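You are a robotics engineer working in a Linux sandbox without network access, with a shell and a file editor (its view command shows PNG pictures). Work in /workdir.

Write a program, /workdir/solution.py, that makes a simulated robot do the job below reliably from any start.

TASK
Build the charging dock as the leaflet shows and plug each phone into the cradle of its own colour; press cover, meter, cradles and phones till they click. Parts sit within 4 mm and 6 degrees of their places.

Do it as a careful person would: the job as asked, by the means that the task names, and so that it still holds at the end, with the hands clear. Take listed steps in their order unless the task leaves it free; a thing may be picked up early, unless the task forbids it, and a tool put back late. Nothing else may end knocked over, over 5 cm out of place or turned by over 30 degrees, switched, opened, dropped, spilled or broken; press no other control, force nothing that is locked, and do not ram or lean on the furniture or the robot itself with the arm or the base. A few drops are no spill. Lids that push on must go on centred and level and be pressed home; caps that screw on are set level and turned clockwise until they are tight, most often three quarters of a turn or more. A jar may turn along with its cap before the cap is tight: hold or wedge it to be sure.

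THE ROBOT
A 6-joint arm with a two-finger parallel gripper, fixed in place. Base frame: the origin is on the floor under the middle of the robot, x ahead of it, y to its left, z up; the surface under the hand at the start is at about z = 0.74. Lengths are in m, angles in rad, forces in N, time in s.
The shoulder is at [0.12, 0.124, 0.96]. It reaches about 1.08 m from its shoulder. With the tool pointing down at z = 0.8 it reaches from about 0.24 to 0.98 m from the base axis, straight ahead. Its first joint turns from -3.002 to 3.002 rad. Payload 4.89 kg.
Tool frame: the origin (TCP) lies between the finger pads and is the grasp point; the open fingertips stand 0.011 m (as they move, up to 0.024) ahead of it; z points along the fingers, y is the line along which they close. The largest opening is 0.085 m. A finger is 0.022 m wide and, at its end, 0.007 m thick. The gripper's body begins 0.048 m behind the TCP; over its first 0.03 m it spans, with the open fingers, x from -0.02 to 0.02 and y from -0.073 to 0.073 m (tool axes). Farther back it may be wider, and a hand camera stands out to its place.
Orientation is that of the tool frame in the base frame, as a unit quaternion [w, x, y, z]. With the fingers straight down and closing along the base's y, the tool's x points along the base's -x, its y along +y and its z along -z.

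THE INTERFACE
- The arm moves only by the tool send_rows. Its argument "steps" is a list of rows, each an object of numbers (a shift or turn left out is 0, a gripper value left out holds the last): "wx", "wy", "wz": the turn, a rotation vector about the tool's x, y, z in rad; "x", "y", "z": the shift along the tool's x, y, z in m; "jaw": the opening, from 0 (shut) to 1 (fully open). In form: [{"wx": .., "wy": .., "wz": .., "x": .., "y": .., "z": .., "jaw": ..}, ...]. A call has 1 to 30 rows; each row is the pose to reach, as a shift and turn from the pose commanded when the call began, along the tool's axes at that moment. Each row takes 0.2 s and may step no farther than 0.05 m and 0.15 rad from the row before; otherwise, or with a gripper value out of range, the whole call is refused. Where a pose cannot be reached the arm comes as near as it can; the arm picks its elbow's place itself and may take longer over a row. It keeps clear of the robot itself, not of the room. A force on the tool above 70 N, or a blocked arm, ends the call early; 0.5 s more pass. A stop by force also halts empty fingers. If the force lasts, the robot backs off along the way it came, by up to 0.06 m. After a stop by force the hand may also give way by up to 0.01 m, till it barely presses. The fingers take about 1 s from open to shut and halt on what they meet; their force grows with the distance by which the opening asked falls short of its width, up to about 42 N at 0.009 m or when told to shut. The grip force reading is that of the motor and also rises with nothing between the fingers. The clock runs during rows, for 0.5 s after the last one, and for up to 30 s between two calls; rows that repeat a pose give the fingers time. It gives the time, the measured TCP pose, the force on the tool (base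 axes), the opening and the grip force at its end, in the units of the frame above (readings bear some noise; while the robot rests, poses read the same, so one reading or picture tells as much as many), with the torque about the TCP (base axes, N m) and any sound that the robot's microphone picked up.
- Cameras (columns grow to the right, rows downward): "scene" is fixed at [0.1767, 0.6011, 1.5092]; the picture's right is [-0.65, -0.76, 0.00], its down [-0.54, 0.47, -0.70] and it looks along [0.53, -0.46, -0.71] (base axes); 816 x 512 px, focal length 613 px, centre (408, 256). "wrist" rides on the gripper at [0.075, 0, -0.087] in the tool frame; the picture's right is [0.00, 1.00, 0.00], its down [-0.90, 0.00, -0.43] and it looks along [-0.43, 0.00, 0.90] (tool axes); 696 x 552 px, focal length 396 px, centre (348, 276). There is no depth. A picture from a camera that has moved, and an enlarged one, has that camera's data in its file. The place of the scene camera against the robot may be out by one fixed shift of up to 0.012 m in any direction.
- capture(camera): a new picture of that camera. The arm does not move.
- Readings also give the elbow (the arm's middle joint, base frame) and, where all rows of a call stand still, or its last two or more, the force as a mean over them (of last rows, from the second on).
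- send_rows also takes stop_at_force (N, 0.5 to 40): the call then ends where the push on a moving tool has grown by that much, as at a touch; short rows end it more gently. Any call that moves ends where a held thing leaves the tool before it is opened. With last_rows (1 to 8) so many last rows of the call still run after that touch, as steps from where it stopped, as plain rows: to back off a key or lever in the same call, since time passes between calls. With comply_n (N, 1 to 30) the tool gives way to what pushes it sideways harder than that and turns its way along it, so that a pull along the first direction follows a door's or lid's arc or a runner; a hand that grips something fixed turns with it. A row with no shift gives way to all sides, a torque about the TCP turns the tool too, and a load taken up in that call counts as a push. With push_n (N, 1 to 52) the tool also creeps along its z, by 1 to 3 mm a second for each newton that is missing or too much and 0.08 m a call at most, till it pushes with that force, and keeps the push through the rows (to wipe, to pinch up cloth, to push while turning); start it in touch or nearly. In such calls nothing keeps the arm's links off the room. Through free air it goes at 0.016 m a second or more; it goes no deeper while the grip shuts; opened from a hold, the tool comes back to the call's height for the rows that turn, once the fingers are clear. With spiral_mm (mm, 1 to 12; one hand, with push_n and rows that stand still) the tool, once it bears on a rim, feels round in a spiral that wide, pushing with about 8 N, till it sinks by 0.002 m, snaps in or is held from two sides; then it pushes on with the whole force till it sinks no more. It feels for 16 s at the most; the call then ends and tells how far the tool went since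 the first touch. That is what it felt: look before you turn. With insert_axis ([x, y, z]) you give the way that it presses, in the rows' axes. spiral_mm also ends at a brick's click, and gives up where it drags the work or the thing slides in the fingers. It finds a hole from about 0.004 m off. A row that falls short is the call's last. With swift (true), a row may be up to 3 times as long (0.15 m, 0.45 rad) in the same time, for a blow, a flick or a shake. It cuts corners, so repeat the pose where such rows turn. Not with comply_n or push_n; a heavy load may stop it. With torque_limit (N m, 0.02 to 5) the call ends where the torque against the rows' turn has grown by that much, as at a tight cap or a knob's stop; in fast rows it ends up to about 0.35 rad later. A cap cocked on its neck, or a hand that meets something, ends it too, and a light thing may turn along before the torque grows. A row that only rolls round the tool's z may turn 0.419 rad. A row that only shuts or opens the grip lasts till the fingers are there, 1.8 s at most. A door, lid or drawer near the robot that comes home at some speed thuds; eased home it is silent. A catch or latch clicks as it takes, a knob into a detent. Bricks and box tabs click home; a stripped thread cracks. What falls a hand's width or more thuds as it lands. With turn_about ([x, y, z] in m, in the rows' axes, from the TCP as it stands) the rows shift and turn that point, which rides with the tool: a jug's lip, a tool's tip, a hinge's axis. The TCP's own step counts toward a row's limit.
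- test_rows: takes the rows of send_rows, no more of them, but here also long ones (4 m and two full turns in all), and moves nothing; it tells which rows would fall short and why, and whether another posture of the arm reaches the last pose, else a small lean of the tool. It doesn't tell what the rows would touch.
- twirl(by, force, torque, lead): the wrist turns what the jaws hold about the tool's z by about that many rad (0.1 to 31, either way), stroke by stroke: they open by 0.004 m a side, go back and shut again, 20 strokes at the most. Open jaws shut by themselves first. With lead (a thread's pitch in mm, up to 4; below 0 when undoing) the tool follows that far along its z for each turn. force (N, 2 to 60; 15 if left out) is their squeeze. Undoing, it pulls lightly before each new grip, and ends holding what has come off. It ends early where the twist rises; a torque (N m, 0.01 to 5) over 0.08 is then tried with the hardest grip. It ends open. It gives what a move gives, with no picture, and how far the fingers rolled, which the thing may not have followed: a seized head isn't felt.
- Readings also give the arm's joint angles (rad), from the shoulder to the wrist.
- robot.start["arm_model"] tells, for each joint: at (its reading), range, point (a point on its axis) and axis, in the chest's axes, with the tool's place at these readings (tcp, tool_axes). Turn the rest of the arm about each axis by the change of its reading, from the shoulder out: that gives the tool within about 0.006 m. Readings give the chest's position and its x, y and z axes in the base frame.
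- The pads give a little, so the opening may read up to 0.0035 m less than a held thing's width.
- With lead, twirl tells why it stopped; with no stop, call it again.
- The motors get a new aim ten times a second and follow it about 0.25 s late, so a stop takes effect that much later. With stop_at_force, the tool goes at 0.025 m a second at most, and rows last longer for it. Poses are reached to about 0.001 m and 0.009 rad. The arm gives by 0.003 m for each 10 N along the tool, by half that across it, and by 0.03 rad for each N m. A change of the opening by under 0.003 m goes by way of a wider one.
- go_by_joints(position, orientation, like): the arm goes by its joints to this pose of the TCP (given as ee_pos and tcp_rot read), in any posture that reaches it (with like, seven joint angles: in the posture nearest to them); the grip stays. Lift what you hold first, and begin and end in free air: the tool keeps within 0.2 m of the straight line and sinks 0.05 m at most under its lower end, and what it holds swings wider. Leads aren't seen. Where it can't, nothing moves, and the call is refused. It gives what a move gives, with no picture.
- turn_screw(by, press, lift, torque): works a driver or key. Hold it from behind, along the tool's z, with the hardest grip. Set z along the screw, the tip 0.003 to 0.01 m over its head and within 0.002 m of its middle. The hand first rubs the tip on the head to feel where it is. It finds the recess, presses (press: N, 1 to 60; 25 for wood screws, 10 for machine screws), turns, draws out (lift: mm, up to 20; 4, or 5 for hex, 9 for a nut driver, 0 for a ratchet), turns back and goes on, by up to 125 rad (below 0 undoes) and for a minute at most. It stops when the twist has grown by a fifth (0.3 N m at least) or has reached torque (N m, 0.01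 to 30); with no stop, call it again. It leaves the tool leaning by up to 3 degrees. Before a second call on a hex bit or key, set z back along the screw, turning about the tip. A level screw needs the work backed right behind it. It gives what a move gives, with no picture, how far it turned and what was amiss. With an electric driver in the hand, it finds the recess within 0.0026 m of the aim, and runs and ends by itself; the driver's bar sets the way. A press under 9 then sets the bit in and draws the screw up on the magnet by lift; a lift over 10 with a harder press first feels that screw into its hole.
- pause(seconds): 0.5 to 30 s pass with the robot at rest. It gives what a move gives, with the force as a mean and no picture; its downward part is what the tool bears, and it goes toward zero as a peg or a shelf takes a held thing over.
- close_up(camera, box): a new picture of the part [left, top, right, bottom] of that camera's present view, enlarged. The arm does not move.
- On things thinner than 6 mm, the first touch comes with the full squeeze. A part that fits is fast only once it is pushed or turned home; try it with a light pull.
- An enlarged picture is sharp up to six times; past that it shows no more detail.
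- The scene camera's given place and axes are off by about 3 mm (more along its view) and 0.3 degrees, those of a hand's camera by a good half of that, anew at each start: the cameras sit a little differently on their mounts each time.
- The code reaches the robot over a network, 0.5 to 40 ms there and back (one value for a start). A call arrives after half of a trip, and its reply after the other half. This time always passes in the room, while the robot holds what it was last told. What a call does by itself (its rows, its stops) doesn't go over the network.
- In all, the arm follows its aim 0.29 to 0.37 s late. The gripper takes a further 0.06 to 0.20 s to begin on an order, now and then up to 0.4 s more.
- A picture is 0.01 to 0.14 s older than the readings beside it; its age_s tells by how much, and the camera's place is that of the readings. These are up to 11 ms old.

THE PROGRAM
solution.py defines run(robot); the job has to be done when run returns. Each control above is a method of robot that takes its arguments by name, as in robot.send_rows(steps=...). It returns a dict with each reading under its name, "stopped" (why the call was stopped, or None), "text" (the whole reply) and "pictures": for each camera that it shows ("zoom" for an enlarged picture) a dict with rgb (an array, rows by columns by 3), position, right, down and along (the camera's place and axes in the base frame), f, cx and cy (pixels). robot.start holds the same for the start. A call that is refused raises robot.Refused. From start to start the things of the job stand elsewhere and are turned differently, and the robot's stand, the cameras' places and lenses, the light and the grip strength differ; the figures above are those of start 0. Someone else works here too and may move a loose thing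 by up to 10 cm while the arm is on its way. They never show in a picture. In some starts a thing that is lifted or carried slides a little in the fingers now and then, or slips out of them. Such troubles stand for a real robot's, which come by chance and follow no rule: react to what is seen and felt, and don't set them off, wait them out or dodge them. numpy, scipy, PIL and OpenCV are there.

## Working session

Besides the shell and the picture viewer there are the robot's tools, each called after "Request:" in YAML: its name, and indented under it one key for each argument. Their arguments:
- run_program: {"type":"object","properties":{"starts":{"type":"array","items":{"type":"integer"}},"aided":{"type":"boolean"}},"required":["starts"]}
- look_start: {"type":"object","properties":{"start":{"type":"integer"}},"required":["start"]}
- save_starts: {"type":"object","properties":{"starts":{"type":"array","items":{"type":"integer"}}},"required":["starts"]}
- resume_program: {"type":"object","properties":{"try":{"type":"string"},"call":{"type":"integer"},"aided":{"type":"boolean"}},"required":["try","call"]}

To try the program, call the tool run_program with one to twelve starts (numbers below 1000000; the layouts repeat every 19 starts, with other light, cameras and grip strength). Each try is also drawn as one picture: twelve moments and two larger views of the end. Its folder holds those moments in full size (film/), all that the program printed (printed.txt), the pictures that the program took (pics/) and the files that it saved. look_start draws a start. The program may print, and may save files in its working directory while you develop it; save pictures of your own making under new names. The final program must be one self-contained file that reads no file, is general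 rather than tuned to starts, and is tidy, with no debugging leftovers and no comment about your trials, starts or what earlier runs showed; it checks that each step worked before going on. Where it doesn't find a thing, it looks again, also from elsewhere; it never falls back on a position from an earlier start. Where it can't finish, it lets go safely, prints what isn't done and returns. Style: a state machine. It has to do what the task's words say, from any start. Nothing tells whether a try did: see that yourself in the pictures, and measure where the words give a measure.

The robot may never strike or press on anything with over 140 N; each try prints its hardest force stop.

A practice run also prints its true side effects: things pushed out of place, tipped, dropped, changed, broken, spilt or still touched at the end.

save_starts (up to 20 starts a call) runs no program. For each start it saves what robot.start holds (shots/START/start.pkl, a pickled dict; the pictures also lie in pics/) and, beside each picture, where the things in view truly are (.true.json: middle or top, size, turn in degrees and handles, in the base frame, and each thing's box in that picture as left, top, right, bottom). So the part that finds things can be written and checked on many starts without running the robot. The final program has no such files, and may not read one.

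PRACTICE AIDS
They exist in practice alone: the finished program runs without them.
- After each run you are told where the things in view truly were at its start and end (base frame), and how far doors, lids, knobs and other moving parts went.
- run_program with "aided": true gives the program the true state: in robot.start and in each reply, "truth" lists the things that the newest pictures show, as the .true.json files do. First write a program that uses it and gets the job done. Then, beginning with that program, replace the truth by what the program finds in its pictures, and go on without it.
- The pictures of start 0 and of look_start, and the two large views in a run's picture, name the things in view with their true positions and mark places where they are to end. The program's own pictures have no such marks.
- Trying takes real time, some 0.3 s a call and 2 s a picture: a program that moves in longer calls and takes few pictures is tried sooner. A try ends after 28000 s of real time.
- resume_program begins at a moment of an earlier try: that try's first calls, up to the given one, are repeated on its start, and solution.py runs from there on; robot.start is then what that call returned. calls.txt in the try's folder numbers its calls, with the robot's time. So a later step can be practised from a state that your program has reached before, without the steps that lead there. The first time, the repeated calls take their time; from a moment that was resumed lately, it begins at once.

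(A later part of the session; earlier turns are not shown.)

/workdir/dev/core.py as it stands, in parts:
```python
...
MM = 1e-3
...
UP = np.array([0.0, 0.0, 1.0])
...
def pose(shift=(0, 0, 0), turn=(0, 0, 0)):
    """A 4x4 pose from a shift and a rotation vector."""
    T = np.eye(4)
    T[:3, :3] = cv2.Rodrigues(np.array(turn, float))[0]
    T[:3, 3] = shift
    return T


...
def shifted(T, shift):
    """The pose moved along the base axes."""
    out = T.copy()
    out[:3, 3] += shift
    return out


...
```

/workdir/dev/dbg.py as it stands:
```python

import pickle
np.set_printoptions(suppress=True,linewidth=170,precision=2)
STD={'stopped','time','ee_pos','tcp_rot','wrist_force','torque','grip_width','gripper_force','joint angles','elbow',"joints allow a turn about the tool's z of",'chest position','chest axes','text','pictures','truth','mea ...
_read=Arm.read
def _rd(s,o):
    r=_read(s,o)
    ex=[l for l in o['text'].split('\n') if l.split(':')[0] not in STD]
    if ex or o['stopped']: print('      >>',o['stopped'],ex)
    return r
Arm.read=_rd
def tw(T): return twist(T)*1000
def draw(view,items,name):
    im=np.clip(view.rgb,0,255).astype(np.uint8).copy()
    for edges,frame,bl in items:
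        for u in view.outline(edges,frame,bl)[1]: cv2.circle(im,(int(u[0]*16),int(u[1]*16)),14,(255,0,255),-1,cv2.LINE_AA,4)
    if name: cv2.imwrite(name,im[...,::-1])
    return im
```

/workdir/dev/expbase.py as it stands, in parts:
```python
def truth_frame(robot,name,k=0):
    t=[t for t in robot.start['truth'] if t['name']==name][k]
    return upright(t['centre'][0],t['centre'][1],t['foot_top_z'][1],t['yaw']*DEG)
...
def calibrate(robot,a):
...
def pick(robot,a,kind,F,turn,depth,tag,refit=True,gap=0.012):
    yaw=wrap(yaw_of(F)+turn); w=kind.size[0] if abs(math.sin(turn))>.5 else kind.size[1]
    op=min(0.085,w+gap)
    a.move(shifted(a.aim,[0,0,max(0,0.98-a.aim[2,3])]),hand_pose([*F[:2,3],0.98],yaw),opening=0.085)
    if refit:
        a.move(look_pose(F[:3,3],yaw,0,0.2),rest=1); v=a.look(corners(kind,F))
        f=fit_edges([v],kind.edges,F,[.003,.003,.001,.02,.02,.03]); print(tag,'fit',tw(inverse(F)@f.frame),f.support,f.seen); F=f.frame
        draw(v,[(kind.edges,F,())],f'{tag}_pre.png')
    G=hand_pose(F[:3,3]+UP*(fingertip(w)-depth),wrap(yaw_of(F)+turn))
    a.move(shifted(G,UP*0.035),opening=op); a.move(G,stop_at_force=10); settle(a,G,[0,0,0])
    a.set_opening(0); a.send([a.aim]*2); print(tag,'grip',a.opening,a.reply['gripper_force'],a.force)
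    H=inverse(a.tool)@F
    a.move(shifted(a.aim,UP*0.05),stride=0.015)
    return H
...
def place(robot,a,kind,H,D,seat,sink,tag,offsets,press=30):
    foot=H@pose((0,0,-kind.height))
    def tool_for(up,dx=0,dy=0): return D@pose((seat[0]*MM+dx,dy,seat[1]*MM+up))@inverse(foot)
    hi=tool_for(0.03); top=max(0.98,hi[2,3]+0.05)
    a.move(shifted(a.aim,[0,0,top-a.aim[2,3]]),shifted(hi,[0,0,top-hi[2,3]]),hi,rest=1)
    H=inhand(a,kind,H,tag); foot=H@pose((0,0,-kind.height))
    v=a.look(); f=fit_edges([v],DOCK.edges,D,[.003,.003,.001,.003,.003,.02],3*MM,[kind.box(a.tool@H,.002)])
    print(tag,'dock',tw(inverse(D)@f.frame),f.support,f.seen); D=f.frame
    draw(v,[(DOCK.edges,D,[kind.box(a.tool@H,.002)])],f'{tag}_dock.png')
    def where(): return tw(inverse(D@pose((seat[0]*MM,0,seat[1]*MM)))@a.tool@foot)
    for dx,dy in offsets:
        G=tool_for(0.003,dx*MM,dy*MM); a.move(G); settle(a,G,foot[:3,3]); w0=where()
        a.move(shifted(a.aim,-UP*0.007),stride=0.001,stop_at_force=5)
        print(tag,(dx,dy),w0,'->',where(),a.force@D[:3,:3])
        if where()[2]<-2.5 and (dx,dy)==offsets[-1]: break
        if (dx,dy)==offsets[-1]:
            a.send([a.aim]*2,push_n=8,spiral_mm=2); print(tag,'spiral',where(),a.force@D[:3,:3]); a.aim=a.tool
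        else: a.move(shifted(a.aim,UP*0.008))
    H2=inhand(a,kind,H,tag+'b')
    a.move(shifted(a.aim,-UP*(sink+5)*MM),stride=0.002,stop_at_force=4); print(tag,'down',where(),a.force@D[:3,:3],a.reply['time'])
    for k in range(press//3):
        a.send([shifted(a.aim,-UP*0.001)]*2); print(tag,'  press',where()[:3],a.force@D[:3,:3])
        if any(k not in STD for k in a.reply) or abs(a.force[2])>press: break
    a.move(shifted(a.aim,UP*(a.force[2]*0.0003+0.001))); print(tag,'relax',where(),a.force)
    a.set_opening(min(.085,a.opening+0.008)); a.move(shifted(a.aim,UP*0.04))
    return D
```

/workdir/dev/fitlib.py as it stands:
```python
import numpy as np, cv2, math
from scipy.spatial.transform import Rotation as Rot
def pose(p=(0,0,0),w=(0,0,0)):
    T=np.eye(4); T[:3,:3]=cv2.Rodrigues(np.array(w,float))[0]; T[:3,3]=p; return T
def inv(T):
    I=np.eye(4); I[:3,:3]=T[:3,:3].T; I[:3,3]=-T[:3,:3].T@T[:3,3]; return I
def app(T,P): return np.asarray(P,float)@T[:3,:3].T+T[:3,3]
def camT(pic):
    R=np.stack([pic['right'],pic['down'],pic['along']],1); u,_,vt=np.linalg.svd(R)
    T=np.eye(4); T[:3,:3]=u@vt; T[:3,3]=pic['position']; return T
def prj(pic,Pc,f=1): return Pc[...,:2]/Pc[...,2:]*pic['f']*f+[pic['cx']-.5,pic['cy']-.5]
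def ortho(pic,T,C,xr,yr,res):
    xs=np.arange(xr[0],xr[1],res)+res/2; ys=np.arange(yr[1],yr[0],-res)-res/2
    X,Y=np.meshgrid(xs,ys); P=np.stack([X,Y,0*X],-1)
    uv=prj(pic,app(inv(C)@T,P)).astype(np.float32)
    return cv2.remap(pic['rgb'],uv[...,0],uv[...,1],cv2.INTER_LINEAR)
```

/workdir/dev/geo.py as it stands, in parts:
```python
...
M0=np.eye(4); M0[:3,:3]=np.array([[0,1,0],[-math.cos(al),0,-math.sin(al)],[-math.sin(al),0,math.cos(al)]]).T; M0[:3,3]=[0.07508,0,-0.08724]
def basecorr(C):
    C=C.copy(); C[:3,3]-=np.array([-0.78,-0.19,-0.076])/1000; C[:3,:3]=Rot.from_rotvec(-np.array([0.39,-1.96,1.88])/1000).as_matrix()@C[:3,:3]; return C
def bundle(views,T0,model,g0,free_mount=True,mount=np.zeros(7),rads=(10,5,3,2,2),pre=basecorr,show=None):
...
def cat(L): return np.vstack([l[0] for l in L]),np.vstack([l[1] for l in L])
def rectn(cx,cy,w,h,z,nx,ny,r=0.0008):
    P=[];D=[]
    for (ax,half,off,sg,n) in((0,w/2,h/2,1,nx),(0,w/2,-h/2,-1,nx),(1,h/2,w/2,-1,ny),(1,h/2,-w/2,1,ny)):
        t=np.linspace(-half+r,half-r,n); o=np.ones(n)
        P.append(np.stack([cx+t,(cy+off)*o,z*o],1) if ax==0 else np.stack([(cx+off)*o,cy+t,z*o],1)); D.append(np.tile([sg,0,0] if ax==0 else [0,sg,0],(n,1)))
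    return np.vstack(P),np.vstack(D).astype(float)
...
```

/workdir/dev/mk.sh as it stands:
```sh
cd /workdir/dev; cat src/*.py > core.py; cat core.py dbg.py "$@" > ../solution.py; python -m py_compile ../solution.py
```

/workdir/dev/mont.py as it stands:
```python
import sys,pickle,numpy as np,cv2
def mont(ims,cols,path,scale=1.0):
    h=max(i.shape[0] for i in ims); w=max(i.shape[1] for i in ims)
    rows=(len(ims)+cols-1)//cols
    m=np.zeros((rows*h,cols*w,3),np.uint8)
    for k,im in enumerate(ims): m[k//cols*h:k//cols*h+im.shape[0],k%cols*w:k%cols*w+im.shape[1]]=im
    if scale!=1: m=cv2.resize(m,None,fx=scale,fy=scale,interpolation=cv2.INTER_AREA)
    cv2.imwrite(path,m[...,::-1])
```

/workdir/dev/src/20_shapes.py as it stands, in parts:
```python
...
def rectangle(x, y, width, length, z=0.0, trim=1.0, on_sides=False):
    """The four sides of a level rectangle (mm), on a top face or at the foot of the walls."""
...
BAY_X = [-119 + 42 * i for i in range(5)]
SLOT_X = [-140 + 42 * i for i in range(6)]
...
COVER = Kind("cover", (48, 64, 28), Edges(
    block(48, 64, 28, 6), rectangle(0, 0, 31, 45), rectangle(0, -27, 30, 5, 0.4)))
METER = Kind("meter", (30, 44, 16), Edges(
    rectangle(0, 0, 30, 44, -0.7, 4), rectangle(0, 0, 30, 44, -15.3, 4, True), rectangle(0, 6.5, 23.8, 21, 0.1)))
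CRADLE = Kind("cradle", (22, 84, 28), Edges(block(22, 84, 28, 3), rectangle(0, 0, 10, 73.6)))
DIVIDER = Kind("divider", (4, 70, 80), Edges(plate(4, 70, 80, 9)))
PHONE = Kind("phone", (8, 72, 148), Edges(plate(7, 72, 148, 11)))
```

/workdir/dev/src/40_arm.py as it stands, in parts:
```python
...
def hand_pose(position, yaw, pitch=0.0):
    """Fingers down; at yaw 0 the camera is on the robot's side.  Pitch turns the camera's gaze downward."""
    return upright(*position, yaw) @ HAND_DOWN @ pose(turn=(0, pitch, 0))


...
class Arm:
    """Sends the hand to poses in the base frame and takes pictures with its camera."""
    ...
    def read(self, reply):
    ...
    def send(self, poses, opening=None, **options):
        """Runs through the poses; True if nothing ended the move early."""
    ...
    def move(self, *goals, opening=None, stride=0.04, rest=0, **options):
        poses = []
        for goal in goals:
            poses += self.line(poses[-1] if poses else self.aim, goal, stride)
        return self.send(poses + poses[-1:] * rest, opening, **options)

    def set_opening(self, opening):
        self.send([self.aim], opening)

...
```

View /workdir/pics/a.png

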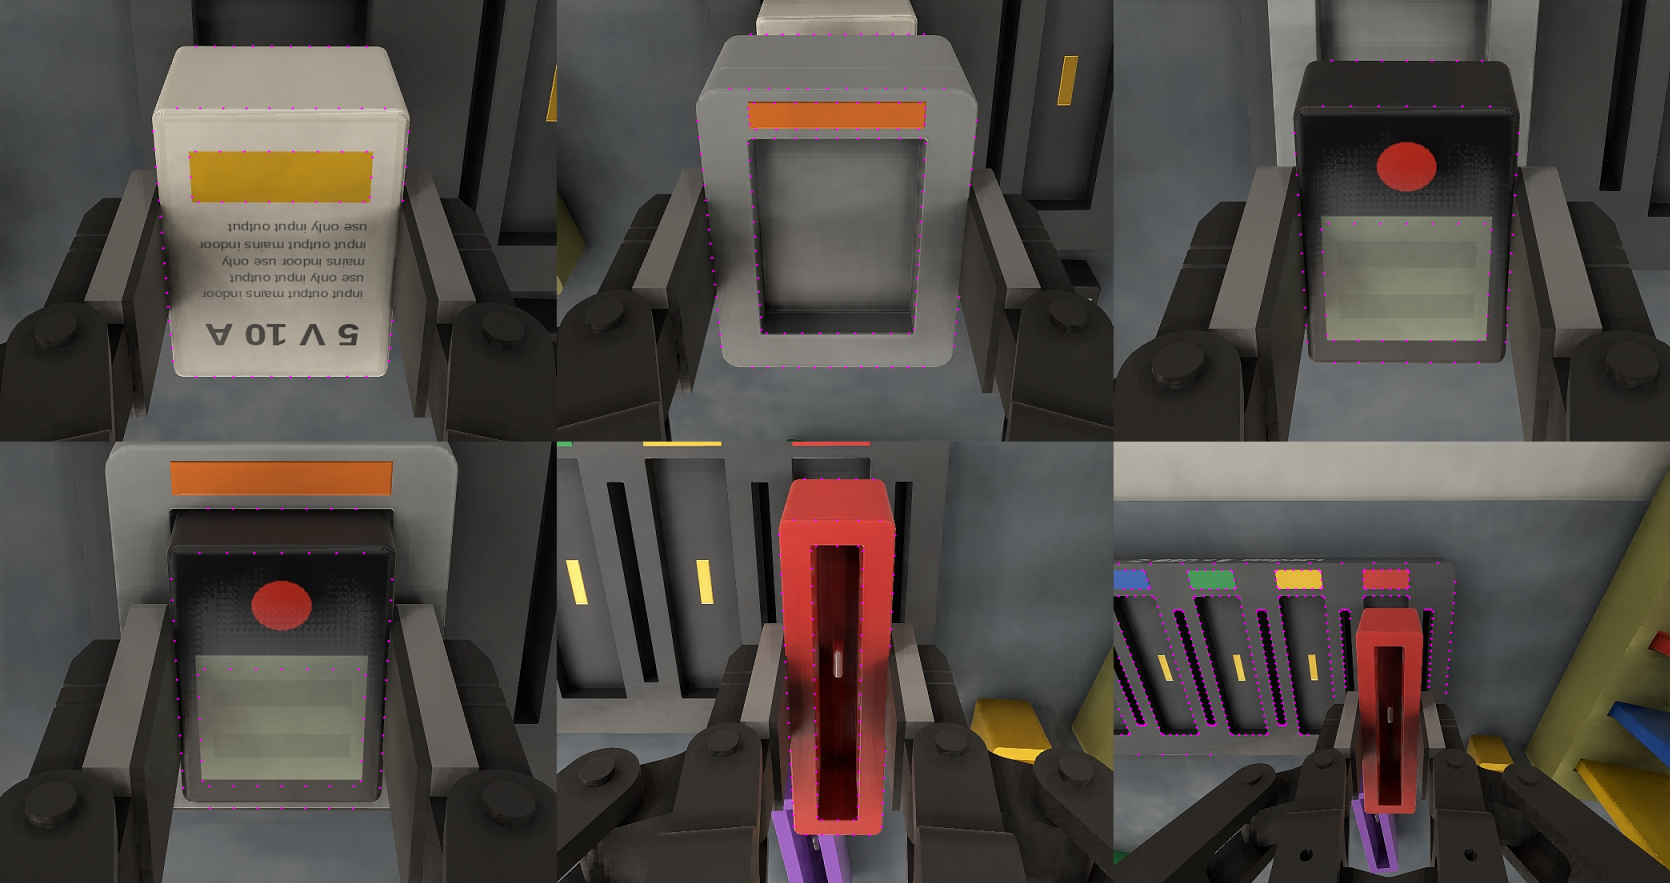

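```bash
cd /workdir/dev; cat > geo2.py <<'EOF'
from geo import *
v=pickle.load(open('views0.pkl','rb'))
m=np.array([1.487,-0.075,-1.393,0.03,1.287,-2.259,-0.296])
kw=dict(free_mount=False,mount=m,rads=(6,4,3,3,3))
def P0(x,y,z,a): return pose([x,y,z],[0,0,math.radians(a)])
print('cover')
bundle(v[18:21],P0(.6762,.079,.7695,66.8),lambda g:cat([rectn(0,0,g['w'],g['l'],0,10,14,.006),rectn(0,g['iy'],g['iw'],g['il'],0,8,12),rectn(0,g['sy'],g['sw'],g['sl'],g['sz'],10,3)]),dict(w=48,l=64,iw=31,il=45,iy=0,sy=-27.2,sw=30,sl=5.4,sz=0.4),**kw)
print('meter')
bundle(v[24:27],P0(.7977,.0017,.7577,18.8),lambda g:cat([rectn(0,0,g['w'],g['l'],g['z'],10,14,.004),rectn(0,g['sy'],g['sw'],g['sl'],0,10,10)]),dict(w=30,l=44,z=-1,sy=6.3,sw=23.8,sl=22.4),**kw)
print('div rack')
bundle(v[27:31],P0(.7096,-.1290,.7636,-20.8),lambda g:cat([rectn(0,0,g['w'],g['l'],0,40,14,.008)]),dict(w=190,l=88),**kw)
print('phone rack')
bundle(v[31:34],P0(.7643,.4883,.776,179),lambda g:cat([rectn(0,0,g['w'],g['l'],0,40,14,.008)]),dict(w=210,l=94),**dict(kw,rads=(8,5,3,3)))
from mont import mont
dM=inv(M0)@pose(m[:3]/1000,m[3:6]/1000)@M0
ims=[ortho(v[i][1],P0(.7977,.0017,.7577,18.8),basecorr(camT(v[i][1]))@dM,(-.02,.02),(-.03,.03),.0001) for i in (24,25,26)]
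ims+=[ortho(v[i][1],P0(.8023,.1149,.7697,113.6),basecorr(camT(v[i][1]))@dM,(-.025,.025),(-.03,.03),.0001) for i in (21,)]
mont(ims,4,'../pics/a.png')
EOF
python geo2.py | cut -c1-130
```

```text
cover
med 0.3543992734596094 n 358 pos [676.204  78.955 769.492] rpy [ 0.101 -0.049 66.82 ] mount [ 1.487 -0.075 -1.393  0.03   1.287 -2
{'w': 47.91, 'l': 63.99, 'iw': 31.0, 'il': 44.97, 'iy': 0.01, 'sy': -27.18, 'sw': 30.06, 'sl': 5.03, 'sz': 0.6}
meter
med 0.4840128545123103 n 247 pos [797.69    1.655 757.999] rpy [-0.447  0.122 18.995] mount [ 1.487 -0.075 -1.393  0.03   1.287 -2
{'w': 29.67, 'l': 43.07, 'z': -1.05, 'sy': 6.19, 'sw': 23.71, 'sl': 21.98}
div rack
med 0.16106400534084087 n 388 pos [ 709.993 -129.056  763.562] rpy [  0.105   0.02  -20.846] mount [ 1.487 -0.075 -1.393  0.03   1
{'w': 188.63, 'l': 88.43}
phone rack
med 0.20585883114419054 n 225 pos [763.633 488.231 776.69 ] rpy [ -0.076  -0.062 179.14 ] mount [ 1.487 -0.075 -1.393  0.03   1.28
{'w': 210.21, 'l': 94.09}
```

View /workdir/pics/a.png

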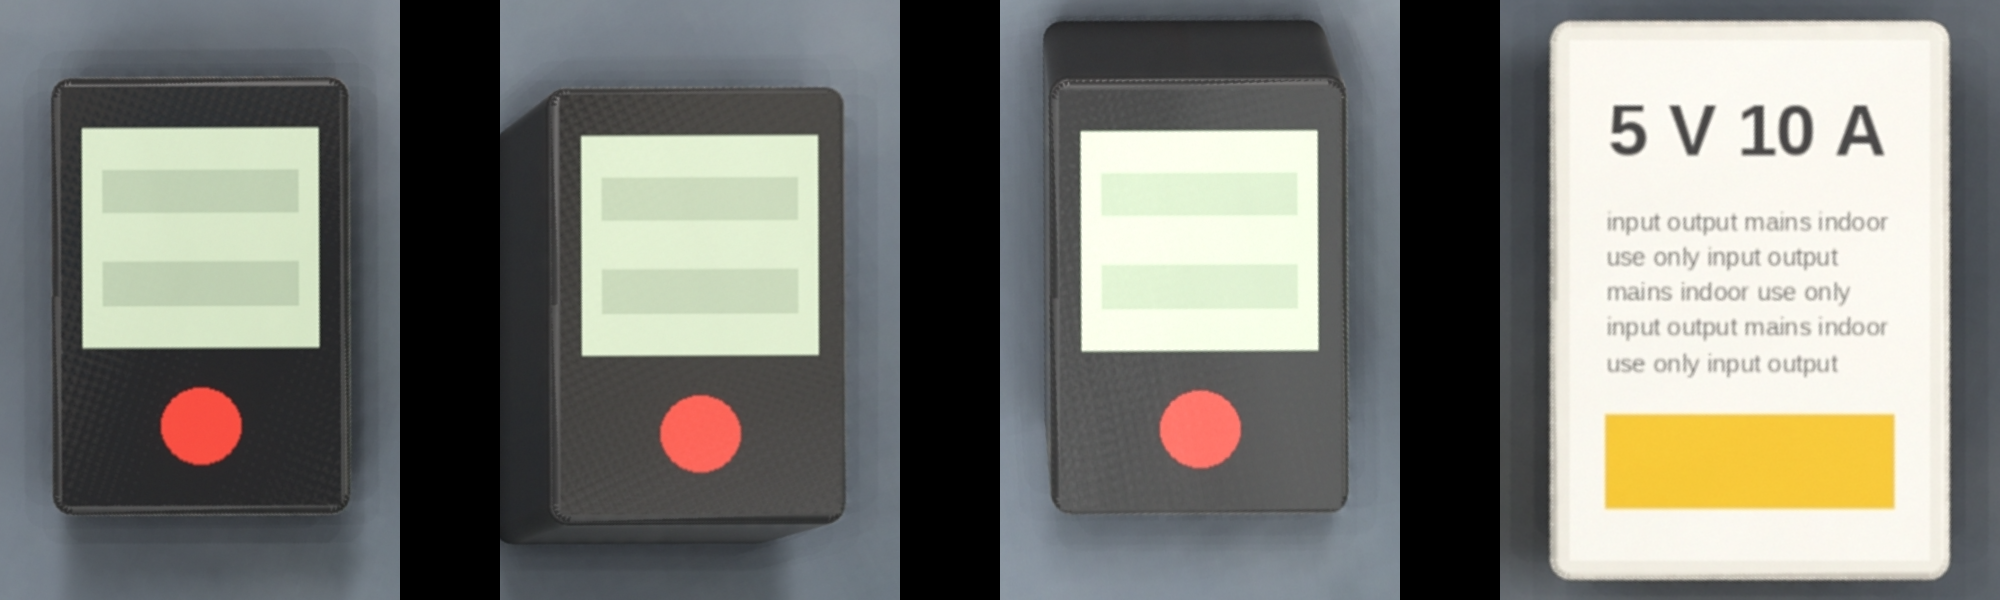

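```bash
cd /workdir/dev; python - <<'EOF'
s=open('src/20_shapes.py').read()
s=s.replace("rectangle(0, 0, 30, 44, -0.7, 4), rectangle(0, 0, 30, 44, -15.3, 4, True), rectangle(0, 6.5, 23.8, 21, 0.1)))",
"rectangle(0, 0, 29.8, 43.4, -0.7, 4), rectangle(0, 0, 29.8, 43.4, -15.3, 4, True),\n    rectangle(0, 6.15, 23.7, 22, 0.3), rectangle(0, 10.85, 19.6, 4.3, 0.3), rectangle(0, 1.7, 19.6, 4.4, 0.3)))")
s=s.replace("rectangle(0, -27, 30, 5, 0.4)","rectangle(0, -27.2, 30, 5, 0.6)")
open('src/20_shapes.py','w').write(s)
s=open('dbg.py').read()
s=s.replace("    if ex or o['stopped']: print('      >>',o['stopped'],ex)","    ex=[l[:70] for l in ex if 'as much as was asked' not in l]\n    if ex: print('      >>',ex)")
open('dbg.py','w').write(s)
s=open('expbase.py').read()
s=s.replace("hi=tool_for(0.03); top=max(0.98,hi[2,3]+0.05)","hi=tool_for(0.015); top=max(0.93+kind.height,hi[2,3]+0.05)")
s=s.replace("hand_pose([*F[:2,3],0.98],yaw),opening=0.085)","hand_pose([*F[:2,3],0.98],yaw),opening=0.085)")
s=s.replace("for k in range(press//3):","for k in range(press//2):").replace("or abs(a.force[2])>press: break","or abs(a.force[2])>press: break")
s=s.replace("a.set_opening(min(.085,a.opening+0.008)); a.move(shifted(a.aim,UP*0.04))","""for k in range(3):
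        a.send([shifted(a.aim,UP*0.001)]*3); print(tag,'  pull',where()[:3],a.force@D[:3,:3])
        if a.force[2]<-2: break
    a.set_opening(min(.085,a.opening+0.008)); a.move(shifted(a.aim,UP*0.04))""")
open('expbase.py','w').write(s)
EOF
cat > exp1.py <<'EOF'
def run(robot):
    a=Arm(robot); D=calibrate(robot,a)
    for k,c in enumerate(['red','yellow']):
        H=pick(robot,a,CRADLE,truth_frame(robot,c+' cradle'),math.pi/2,0.016,c+'cradle')
        D=place(robot,a,CRADLE,H,D,(BAY_X[k],0),6,c+'cradle',[(0,0)],12)
    offs=[(2,0),(1.2,0),(0,3),(0,1.5),(0,0)]
    H=pick(robot,a,DIVIDER,truth_frame(robot,'divider',0),0,0.025,'divW',False)
    D=place(robot,a,DIVIDER,H,D,(SLOT_X[0],0),18,'divW',offs,6)
    H=pick(robot,a,DIVIDER,truth_frame(robot,'divider',1),math.pi/2,0.022,'divT',False)
    D=place(robot,a,DIVIDER,H,D,(SLOT_X[1],0),18,'divT',offs,6)
    H=pick(robot,a,PHONE,truth_frame(robot,'red mended phone'),math.pi,0.028,'phW',False)
    a.move(shifted(a.aim,UP*0.12))
    D=place(robot,a,PHONE,H,D,(BAY_X[0],22),22,'phW',offs,24)
    H=pick(robot,a,PHONE,truth_frame(robot,'yellow mended phone'),math.pi/2,0.025,'phT',False)
    a.move(shifted(a.aim,UP*0.12))
    D=place(robot,a,PHONE,H,D,(BAY_X[1],22),22,'phT',offs,24)
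EOF
sh mk.sh expbase.py exp1.py
```

```text
(no output)
```

Request:
run_program:
  starts: [5]
  aided: true

```text
start 5: the program ran to its end; ended at 355 s after 272 calls; force stops 0; side effects: none; picture: runs/010_start5/film.png
truly, at the start (base frame, m): dock base middle [0.59, 0.095, 0.753], turned -90.0 degrees; power module middle [0.715, 0.031, 0.756], turned -101.0 degrees; divider middle [0.596, -0.213, 0.787], turned 22.0 degrees; divider middle [0.628, -0.201, 0.787], turned 22.0 degrees; divider middle [0.658, -0.189, 0.787], turned 22.0 degrees; divider middle [0.688, -0.177, 0.787], turned 22.0 degrees; divider middle [0.715, -0.166, 0.787], turned 22.0 degrees; divider middle [0.745, -0.155, 0.787], turned 22.0 degrees; module cover middle [0.758, -0.043, 0.756], turned 111.0 degrees; current meter middle [0.789, 0.177, 0.75], turned -30.0 degrees; red cradle middle [0.392, 0.157, 0.754], turned 47.0 degrees; red mended phone middle [0.581, 0.375, 0.821], turned 171.0 degrees; yellow cradle middle [0.758, 0.417, 0.756], turned -76.0 degrees; yellow mended phone middle [0.66, 0.363, 0.822], turned 171.0 degrees; green cradle middle [0.705, 0.144, 0.756], turned 24.0 degrees; green mended phone middle [0.502, 0.387, 0.821], turned 171.0 degrees
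truly, at the end (base frame, m): dock base middle [0.59, 0.095, 0.753], turned -90.0 degrees; power module middle [0.715, 0.031, 0.756], turned -101.0 degrees; divider middle [0.59, 0.237, 0.79], turned -90.0 degrees; divider middle [0.59, 0.193, 0.79], turned -90.0 degrees; divider middle [0.658, -0.189, 0.787], turned 22.0 degrees; divider middle [0.688, -0.177, 0.787], turned 22.0 degrees; divider middle [0.715, -0.166, 0.787], turned 22.0 degrees; divider middle [0.745, -0.155, 0.787], turned 22.0 degrees; module cover middle [0.758, -0.043, 0.756], turned 111.0 degrees; current meter middle [0.789, 0.177, 0.75], turned -30.0 degrees; red cradle middle [0.589, 0.214, 0.772], turned -90.0 degrees; red mended phone middle [0.589, 0.214, 0.84], turned -90.0 degrees; yellow cradle middle [0.589, 0.172, 0.772], turned -90.0 degrees; yellow mended phone middle [0.589, 0.172, 0.84], turned -90.0 degrees; green cradle middle [0.705, 0.144, 0.756], turned 24.0 degrees; green mended phone middle [0.502, 0.387, 0.821], turned 171.0 degrees
ess [ -1.08  -0.51 -21.87] [ 0.51 -2.22 13.8 ]
phW   press [ -1.27  -0.32 -21.96] [-0.08  0.88 16.1 ]
phW   press [ -1.27  -0.32 -21.96] [-0.28 -0.02 16.1 ]
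phW   press [ -1.18  -0.51 -21.97] [ 0.82 -1.82 19.8 ]
phW   press [ -1.37  -0.51 -21.96] [-0.37 -0.92 22.8 ]
phW   press [ -1.58  -0.31 -21.87] [-0.17 -1.22 23.2 ]
phW relax [ -1.37  -0.51 -21.76   1.18   4.46  -1.59] [-0.4 -0.1  7.4]
phW   pull [ -1.37  -0.51 -21.76] [-0.28  0.32  7.63]
phW   pull [ -1.47  -0.41 -21.76] [-0.3   0.56  3.16]
phW   pull [ -1.88  -0.81 -21.87] [0.69 1.44 0.4 ]
phT grip 0.0086 40.0 [-0.01  0.09  0.04]
phT inhand change [-0.26  0.57  1.62  3.65  5.83 -3.48] sup 0.94 seen 0.50 in tool [-1.04  0.45 -2.22] 1572.7944806527034 [-9.74 -0.66 -0.  ]
phT dock [-0.35 -0.26  0.09  0.03  0.15  0.26] 0.8927323818206787 0.9583333333333334
phT (2, 0) [ 2.28  0.07  2.5  -5.2  -0.18 -2.68] -> [ 1.41 -0.63 -4.69 -3.2   7.82 -2.72] [-2.6   0.21 -1.  ]
phT (1.2, 0) [ 1.37  0.34  3.71  2.8  -4.18 -2.67] -> [ 0.97 -0.05 -3.49  2.8  -2.18 -2.68] [-1.2  -0.09 -2.1 ]
phT (0, 3) [-0.    3.08  3.61 -5.2   1.83 -0.69] -> [ 0.29  2.7  -4.39 -9.2   1.83 -0.69] [-0.3 -1.  -0.5]
phT (0, 1.5) [ 0.09  1.27  3.41 -3.2   1.83 -0.69] -> [-0.31  1.58 -4.19 -3.2   1.83 -0.69] [ 0.   1.1 -1.6]
phT (0, 0) [ 0.09  0.47  3.11 -3.2   1.83 -0.69] -> [-0.02 -1.12 -3.29 -3.2   1.83 -0.69] [-0.1 -0.5 -1.1]
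phTb inhand change [ -0.05  -0.02   0.66 -14.59   0.77   1.86] sup 0.98 seen 0.50 in tool [-1.01  0.5  -2.88] 1570.924131356561 [ 4.85 -1.42  0.  ]
      >> ['heard: snap, pop']
phT down [  0.38   0.56 -17.28   2.8    5.82  -0.71] [-0.2  1.5 -2.2] 334.5
phT   press [  0.28   0.47 -17.49] [-0.6  0.4 -0.7]
phT   press [  0.39   0.36 -17.58] [-1.6  0.2  2.1]
phT   press [  0.38   0.07 -17.69] [-0.69  0.3   4.4 ]
phT   press [  0.38   0.27 -17.69] [-0.5 -0.9  4.3]
phT   press [  0.38   0.37 -17.69] [-0.39 -1.21  7.4 ]
phT   press [  0.29   0.26 -17.68] [-1.59 -0.31  8.8 ]
phT   press [  0.47   0.17 -17.69] [-0.19  0.29 12.  ]
phT   press [  0.28   0.36 -17.78] [-2.08  0.49 13.3 ]
phT   press [  0.28   0.66 -17.78] [-0.48 -1.52 16.8 ]
phT   press [  0.28   0.76 -17.78] [-0.68 -2.62 19.  ]
phT   press [  0.27   0.56 -17.78] [-1.08 -0.72 20.9 ]
phT   press [  0.27   0.56 -17.78] [-0.17 -0.32 22.5 ]
phT relax [  0.38   0.45 -17.88   4.8    5.82  -0.71] [1.7 0.6 4.5]
phT   pull [  0.39   0.75 -17.88] [-1.36  1.77  2.79]
phT   pull [  0.58   0.75 -17.88] [-1.25  0.71  2.83]
phT   pull [  0.49   0.46 -17.78] [-1.29  1.49 -2.39]
```

```bash
cd /workdir; d=$(ls -d runs/* | tail -1); cut -c1-160 $d/printed.txt | head -110 | tail -104; cd dev;  python -c "
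from mont import *
mont([cv2.imread('../$d/'+n+'.png')[...,::-1] for n in ['divW_hand','divT_hand','phW_hand','phT_hand','divW_dock','phW_dock']],3,'../pics/a.png',0.8)"
```

```text
redcradle fit [-0.32  0.4  -0.54 -7.06 -3.43 -0.98] 0.9306930899620056 0.6917808219178082
redcradle grip 0.022 39.8 [-0.27 -0.03  0.29]
redcradle inhand change [ 0.02 -0.    0.53  6.72  2.13  1.39] sup 0.96 seen 0.65 in tool [-0.05  0.11  7.31] 1571.7497544853566 [-1.52  0.57 -0.  ]
redcradle dock [-0.55  0.17  0.11  0.1   0.26 -0.39] 0.9949223399162292 0.4440104166666667
redcradle (0, 0) [-0.12  0.37  2.06  0.57 -3.89  1.28] -> [-0.32  0.54 -2.24  2.57 -3.9   1.28] [0.2 1.  1. ]
      >> ['the tool went since the first touch: [-0.0004, -0.0004, -0.0008]', 'heard: snap', 'stopped in row 2: it sank and bears again, or is held from two sid
redcradle spiral [ 0.11 -0.03 -5.64  0.57 -1.89  1.28] [ 1.89 -1.67  4.32]
redcradleb inhand change [ 0.02 -0.01  0.    0.2   4.6   0.4 ] sup 0.92 seen 0.65 in tool [-0.05  0.09  7.31] 1571.3434943364568 [-1.72 -4.03 -0.  ]
redcradle down [ 0.11 -0.03 -5.64  0.57 -1.89  1.28] [ 0.4 -0.   0.8] 41.7
redcradle   press [ 0.11 -0.1  -5.64] [-1.1 -2.9  2.3]
redcradle   press [ 0.11  0.   -5.64] [-0.7  -3.51  7.1 ]
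redcradle   press [ 0.11 -0.03 -5.64] [ 0.4  -0.21  6.8 ]
redcradle   press [ 0.11 -0.03 -5.64] [-0.5  -2.01  7.9 ]
redcradle   press [ 0.11 -0.03 -5.64] [ 2.31 -1.02 11.  ]
redcradle   press [ 0.11 -0.03 -5.64] [ 0.3  -4.31 12.7 ]
redcradle relax [ 0.11 -0.03 -5.64  0.57 -1.89  1.28] [-0.8 -0.1  2.4]
redcradle   pull [ 0.11 -0.03 -5.64] [-0.39 -0.09  0.2 ]
redcradle   pull [ 0.11 -0.03 -5.64] [ 0.24 -0.09 -2.56]
yellowcradle fit [ 0.33  0.42 -0.48 -0.32  0.58 -3.62] 1.0 0.6917808219178082
yellowcradle grip 0.0219 39.6 [0.02 0.13 0.36]
yellowcradle inhand change [-0.81  0.09  0.36  0.87  1.62  7.25] sup 0.99 seen 0.65 in tool [-0.14  0.15  7.62] 1567.3087893162547 [-2.29  0.04  0.  ]
yellowcradle dock [0.1  0.02 0.31 0.22 0.12 0.54] 0.9324285984039307 0.6002604166666666
yellowcradle (0, 0) [ 0.39  0.44  3.8  -0.88  0.53  1.18] -> [-0.51  0.38 -4.2  -2.88  0.54 -0.82] [-0.01 -2.8   1.  ]
yellowcradleb inhand change [ 0.01  0.06 -0.1   2.49 -1.08 -0.17] sup 0.99 seen 0.65 in tool [-0.2   0.14  7.71] 1567.4849782562142 [-4.78  1.12  0.  ]
      >> ['heard: snap']
yellowcradle down [-0.21 -0.15 -6.2  -0.88  0.53 -0.82] [ 1.39 -1.7  -2.1 ] 76.1
yellowcradle   press [-0.29 -0.05 -6.2 ] [-1.01 -3.6   0.2 ]
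yellowcradle   press [-0.29 -0.05 -6.2 ] [-1.51 -4.9   5.9 ]
yellowcradle   press [-0.21 -0.05 -6.2 ] [ 3.29 -5.01  8.09]
yellowcradle   press [-0.21 -0.05 -6.2 ] [ 3.49 -5.32 10.59]
yellowcradle   press [-0.21 -0.05 -6.2 ] [ 0.2  -3.31  9.3 ]
yellowcradle   press [-0.29 -0.05 -6.2 ] [-0.31 -5.91 12.6 ]
yellowcradle relax [-0.29 -0.05 -6.2  -0.88  2.53  1.18] [-3.7  0.7  0.7]
yellowcradle   pull [-0.19 -0.05 -6.2 ] [-3.29 -0.75 -2.45]
divW grip 0.07 39.0 [0.04 0.02 0.54]
divW inhand change [-0.03 -0.01  2.2   2.76 -5.08 -4.32] sup 0.82 seen 0.61 in tool [ -0.07   0.08 -10.1 ] 2.574906605631533 [-0.06  8.62  0.  ]
divW dock [ 0.06  0.03 -0.56  0.24  1.14 -0.11] 0.9060609936714172 0.4296875
divW (2, 0) [ 2.03 -0.04  2.96 -2.2  -0.72 -1.93] -> [-0.06  0.27 -2.94 -2.19  7.76  0.9 ] [-3.6  -0.59  1.5 ]
divW (1.2, 0) [ 1.54  0.46  2.26 -2.2   2.11 -1.93] -> [-0.26  0.47  0.36  0.64 10.59  0.89] [-2.6  -0.49 -0.1 ]
divW (0, 3) [ 0.24  3.07  2.86 -3.6   0.69  0.9 ] -> [ 0.64  2.97  2.76 -5.02  2.11  0.91] [ 0.59 -2.5   1.9 ]
divW (0, 1.5) [-0.26  1.47  2.96 -0.77  0.69  0.89] -> [-0.56  0.47  0.26 -3.6   0.69  0.9 ] [-0.3  0.4 -0.9]
divW (0, 0) [-0.07  0.37  2.36 -0.77  0.69  0.89] -> [-0.26 -0.23 -3.24  2.06  3.52  0.88] [-0.7  1.7  0.4]
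divWb inhand change [ -0.78   0.45   0.93  -7.86 -19.88  -5.08] sup 0.83 seen 0.57 in tool [  0.72   0.52 -11.02] 7.68954856461157 [ 7.71 28.52 -0.  ]
divW down [ -0.56  -0.23 -11.34   3.47  -0.72   0.87] [ 0.7  1.4 -0.2] 134.9
divW   press [ -0.56  -0.23 -11.34] [-0.1  0.3 -0.9]
divW   press [ -0.56  -0.13 -11.44] [ 0.49 -0.9   5.4 ]
divW   press [ -0.66  -0.03 -11.44] [ 0.49 -1.5   6.7 ]
divW relax [ -0.16   0.57 -11.54   2.06   0.69   0.88] [-0.4  0.8  0.4]
divW   pull [ -0.06   0.77 -10.54] [-0.18 -0.03 -0.42]
divW   pull [-0.76  0.87 -8.94] [ 0.03 -0.36 -0.46]
divW   pull [-0.76  0.68 -7.84] [ 1.68 -1.93 -0.94]
divT grip 0.004 35.7 [-0.39 -0.15 -0.11]
divT inhand change [ -0.46  -0.31  -0.26  -0.81  -2.01 -10.85] sup 0.91 seen 0.44 in tool [ 0.53 -0.1   2.56] 1577.4872347547407 [-0.85  0.88 -0.  ]
divT dock [-0.12 -0.28  0.26 -0.34 -1.57 -0.04] 0.8949950337409973 0.7721354166666666
divT (2, 0) [ 1.93  0.21  3.52 -4.23 -1.9  -2.85] -> [ 0.76 -0.88 -4.38 -4.24  0.1  -2.85] [-0.6  0.   0.3]
divT (1.2, 0) [ 1.73  0.11  3.82 -4.23 -1.9  -2.85] -> [ 1.33  0.11 -1.48 -4.23 -1.9  -2.85] [0.  0.3 0.4]
divT (0, 3) [ 0.34  3.41  3.92 -4.23 -1.9  -2.85] -> [ 0.64  3.68  0.12 -2.23 -1.9  -2.85] [-0.7  1.   0.5]
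divT (0, 1.5) [ 0.97  2.14  3.22 -0.22 -5.9   3.15] -> [-0.14  2.68 -0.38  9.78 -5.87  3.14] [-1.1  0.1  0.9]
divT (0, 0) [ 1.13 -0.02  3.02 -2.22 -7.9  -4.85] -> [ 0.05 -0.15 -3.88 -6.23 -5.91 -6.84] [ 0.7 -1.7  0.4]
divTb inhand change [-0.37  0.19  0.5   2.    0.62 11.77] sup 0.92 seen 0.42 in tool [0.33 0.27 2.06] 1565.7209658624981 [-2.84  0.28  0.  ]
divT down [  0.61  -0.31 -14.08  -2.22  -7.9   -4.85] [-1.1 -0.6 -0.4] 199.9
divT   press [  0.48  -0.44 -14.08] [-0.7 -2.7  2.4]
divT   press [  0.54  -0.14 -14.18] [ 0.9  -1.91  5.3 ]
divT   press [  0.54  -0.24 -14.28] [ 0.1  -1.21  6.9 ]
divT relax [  0.54  -0.31 -14.08  -2.23  -5.9   -4.85] [0.3 0.6 1.2]
divT   pull [ -0.29  -0.17 -13.48] [ 0.31 -1.28 -0.67]
divT   pull [  0.11  -0.17 -11.38] [ 0.12 -0.34 -0.36]
divT   pull [  0.11  -0.11 -10.28] [ 0.05 -0.32 -0.23]
phW grip 0.072 38.9 [-0.2   0.03  0.1 ]
phW inhand change [-2.11  0.32 -2.83  0.81 -2.94  2.6 ] sup 0.84 seen 0.61 in tool [-2.31  0.2  -9.77] 3137.922267373211 [1.34 1.1  0.  ]
phW dock [ 0.33  0.26 -0.22 -0.17 -0.33  0.28] 0.848202645778656 0.4505208333333333
phW (2, 0) [ 2.15  0.25  2.52  1.17  1.63 -1.6 ] -> [ 3.65  0.46 -1.98  1.17  1.63 -1.6 ] [-0.3 -0.3  0.3]
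phW (1.2, 0) [ 0.75  0.36  2.23  1.17  1.63 -1.6 ] -> [ 0.44 -0.53 -4.17  1.17  1.63 -1.6 ] [-0.   0.6 -1.4]
phW (0, 3) [-0.24  2.36  3.03  1.17  1.63 -1.6 ] -> [ 0.25  1.96 -2.77  1.17  1.63 -1.6 ] [ 0.6 -0.4 -1.3]
phW (0, 1.5) [-0.45  1.26  2.73  1.17  1.63 -1.6 ] -> [-0.66  1.77 -5.47  1.17  1.63 -1.6 ] [-0.4 -1.1 -1.5]
phW (0, 0) [ 0.35 -0.24  3.53  1.17  1.63 -1.6 ] -> [-0.36 -0.73 -4.37  1.17  1.63 -1.6 ] [-0.4  0.1 -1.7]
phWb inhand change [ 1.63 -0.6   1.5   7.43 26.99 -2.16] sup 0.70 seen 0.59 in tool [ -0.68   0.79 -11.28] 3140.0962759469485 [ -6.06 -25.9   -0.  ]
      >> ['heard: snap, pop']
phW down [ -0.88  -0.51 -20.57   1.17   1.63  -1.6 ] [-1.6  -0.79 -1.7 ] 258.3
phW   press [ -1.09  -0.82 -20.98] [0.81 1.   2.6 ]
phW   press [ -1.27  -0.51 -21.86] [-0.19  0.8   3.5 ]
phW   press [ -1.17  -0.71 -21.87] [-0.5 -0.4  4.2]
phW   press [ -1.17  -0.42 -21.86] [-0.19 -0.31 10.5 ]
phW   press [ -1.27  -0.81 -21.86] [-0.29  0.09 10.2 ]
phW   press [ -0.98  -0.71 -21.87] [ 1.01 -1.72 13.1 ]
phW   press [ -1.08  -0.51 -21.87] [ 0.51 -2.22 13.8 ]
phW   press [ -1.27  -0.32 -21.96] [-0.08  0.88 16.1 ]
phW   press [ -1.27  -0.32 -21.96] [-0.28 -0.02 16.1 ]
phW   press [ -1.18  -0.51 -21.97] [ 0.82 -1.82 19.8 ]
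phW   press [ -1.37  -0.51 -21.96] [-0.37 -0.92 22.8 ]
phW   press [ -1.58  -0.31 -21.87] [-0.17 -1.22 23.2 ]
phW relax [ -1.37  -0.51 -21.76   1.18   4.46  -1.59] [-0.4 -0.1  7.4]
phW   pull [ -1.37  -0.51 -21.76] [-0.28  0.32  7.63]
phW   pull [ -1.47  -0.41 -21.76] [-0.3   0.56  3.16]
phW   pull [ -1.88  -0.81 -21.87] [0.69 1.44 0.4 ]
phT grip 0.0086 40.0 [-0.01  0.09  0.04]
phT inhand change [-0.26  0.57  1.62  3.65  5.83 -3.48] sup 0.94 seen 0.50 in tool [-1.04  0.45 -2.22] 1572.7944806527034 [-9.74 -0.66 -0.  ]
phT dock [-0.35 -0.26  0.09  0.03  0.15  0.26] 0.8927323818206787 0.9583333333333334
phT (2, 0) [ 2.28  0.07  2.5  -5.2  -0.18 -2.68] -> [ 1.41 -0.63 -4.69 -3.2   7.82 -2.72] [-2.6   0.21 -1.  ]
phT (1.2, 0) [ 1.37  0.34  3.71  2.8  -4.18 -2.67] -> [ 0.97 -0.05 -3.49  2.8  -2.18 -2.68] [-1.2  -0.09 -2.1 ]
phT (0, 3) [-0.    3.08  3.61 -5.2   1.83 -0.69] -> [ 0.29  2.7  -4.39 -9.2   1.83 -0.69] [-0.3 -1.  -0.5]
phT (0, 1.5) [ 0.09  1.27  3.41 -3.2   1.83 -0.69] -> [-0.31  1.58 -4.19 -3.2   1.83 -0.69] [ 0.   1.1 -1.6]
phT (0, 0) [ 0.09  0.47  3.11 -3.2   1.83 -0.69] -> [-0.02 -1.12 -3.29 -3.2   1.83 -0.69] [-0.1 -0.5 -1.1]
phTb inhand change [ -0.05  -0.02   0.66 -14.59   0.77   1.86] sup 0.98 seen 0.50 in tool [-1.01  0.5  -2.88] 1570.924131356561 [ 4.85 -1.42  0.  ]
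```

View /workdir/pics/a.png

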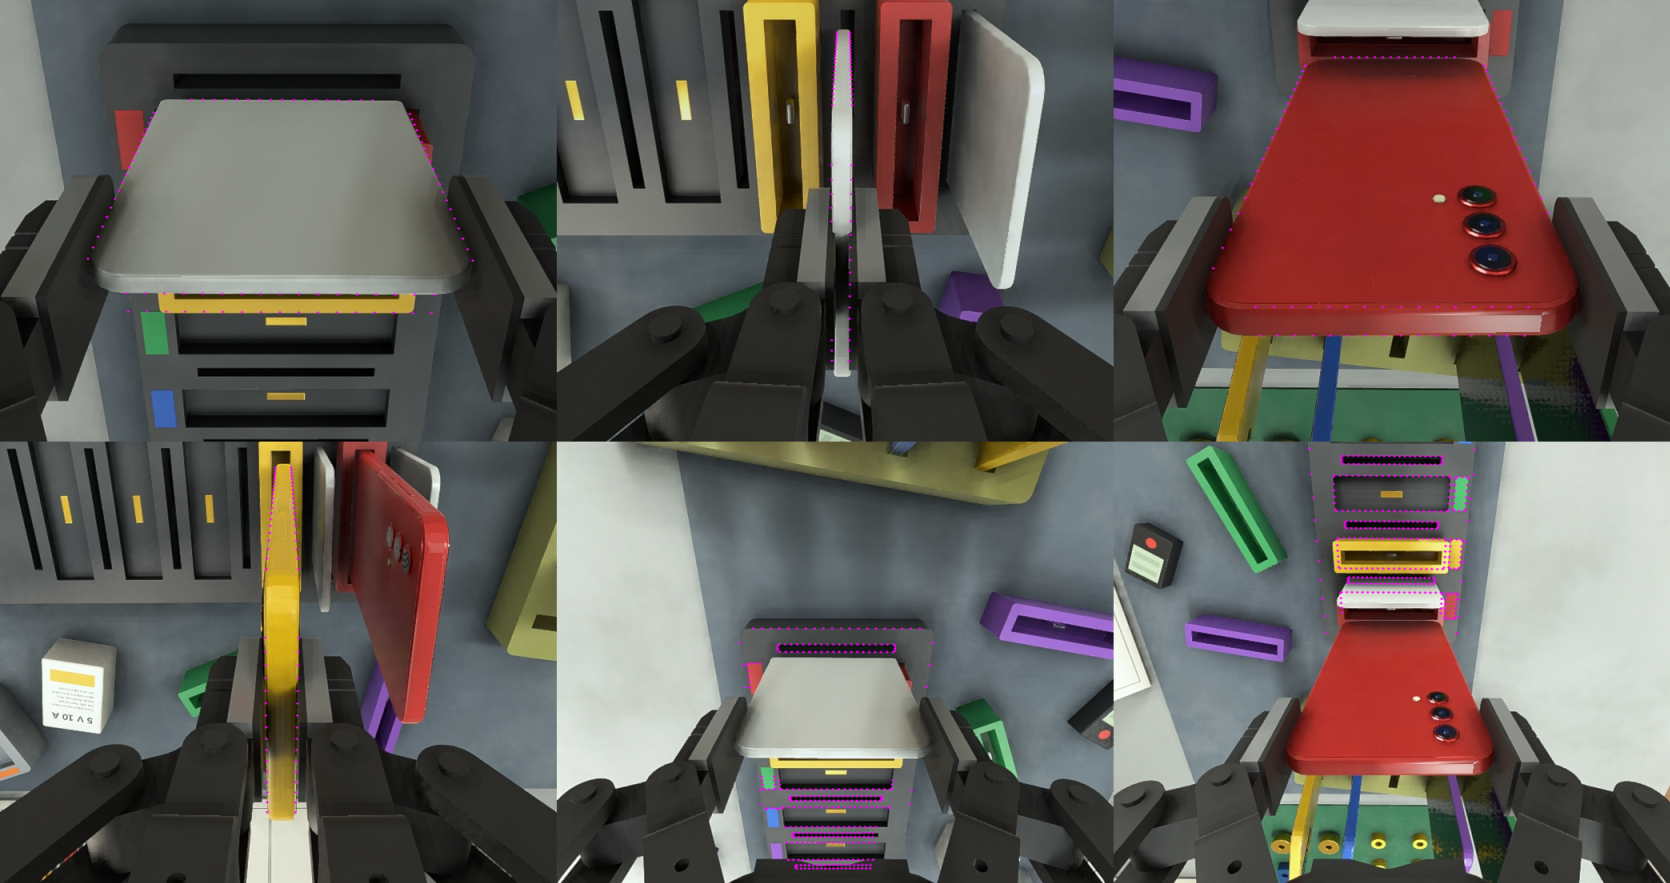

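```bash
cd /workdir
grep -n -B4 -A3 " 258.3 s" runs/010_start5/calls.txt; cd dev; cat > exp2.py <<'EOF'
def run(robot):
    print(list(robot.start))
    def st(dz,n=2,**k):
        o=robot.send_rows(steps=[dict(z=dz*MM,**k)]*n); ex=[l[:50] for l in o['text'].split('\n') if l.split(':')[0] not in STD]
        print(dz,np.round(np.array(o['ee_pos'])*1000,1),o['wrist_force'],o['torque'],ex); return o
    for k in range(3): st(3)
    for k in range(14):
        o=st(1)
        if o['wrist_force'][2]>14: break
    for k in range(24):
        o=st(-1)
        if 'heard' in o: break
    st(-1);st(-1)
    for k in range(14):
        o=st(1)
        if o['wrist_force'][2]>12: break
EOF
sh mk.sh exp2.py
```

```text
191-191 252.0 s send_rows
192-192 252.9 s send_rows
193-193 255.2 s send_rows
194-194 255.2 s close_up
195:195 258.3 s send_rows
196-196 259.4 s send_rows
197-197 260.5 s send_rows
198-198 261.6 s send_rows
```

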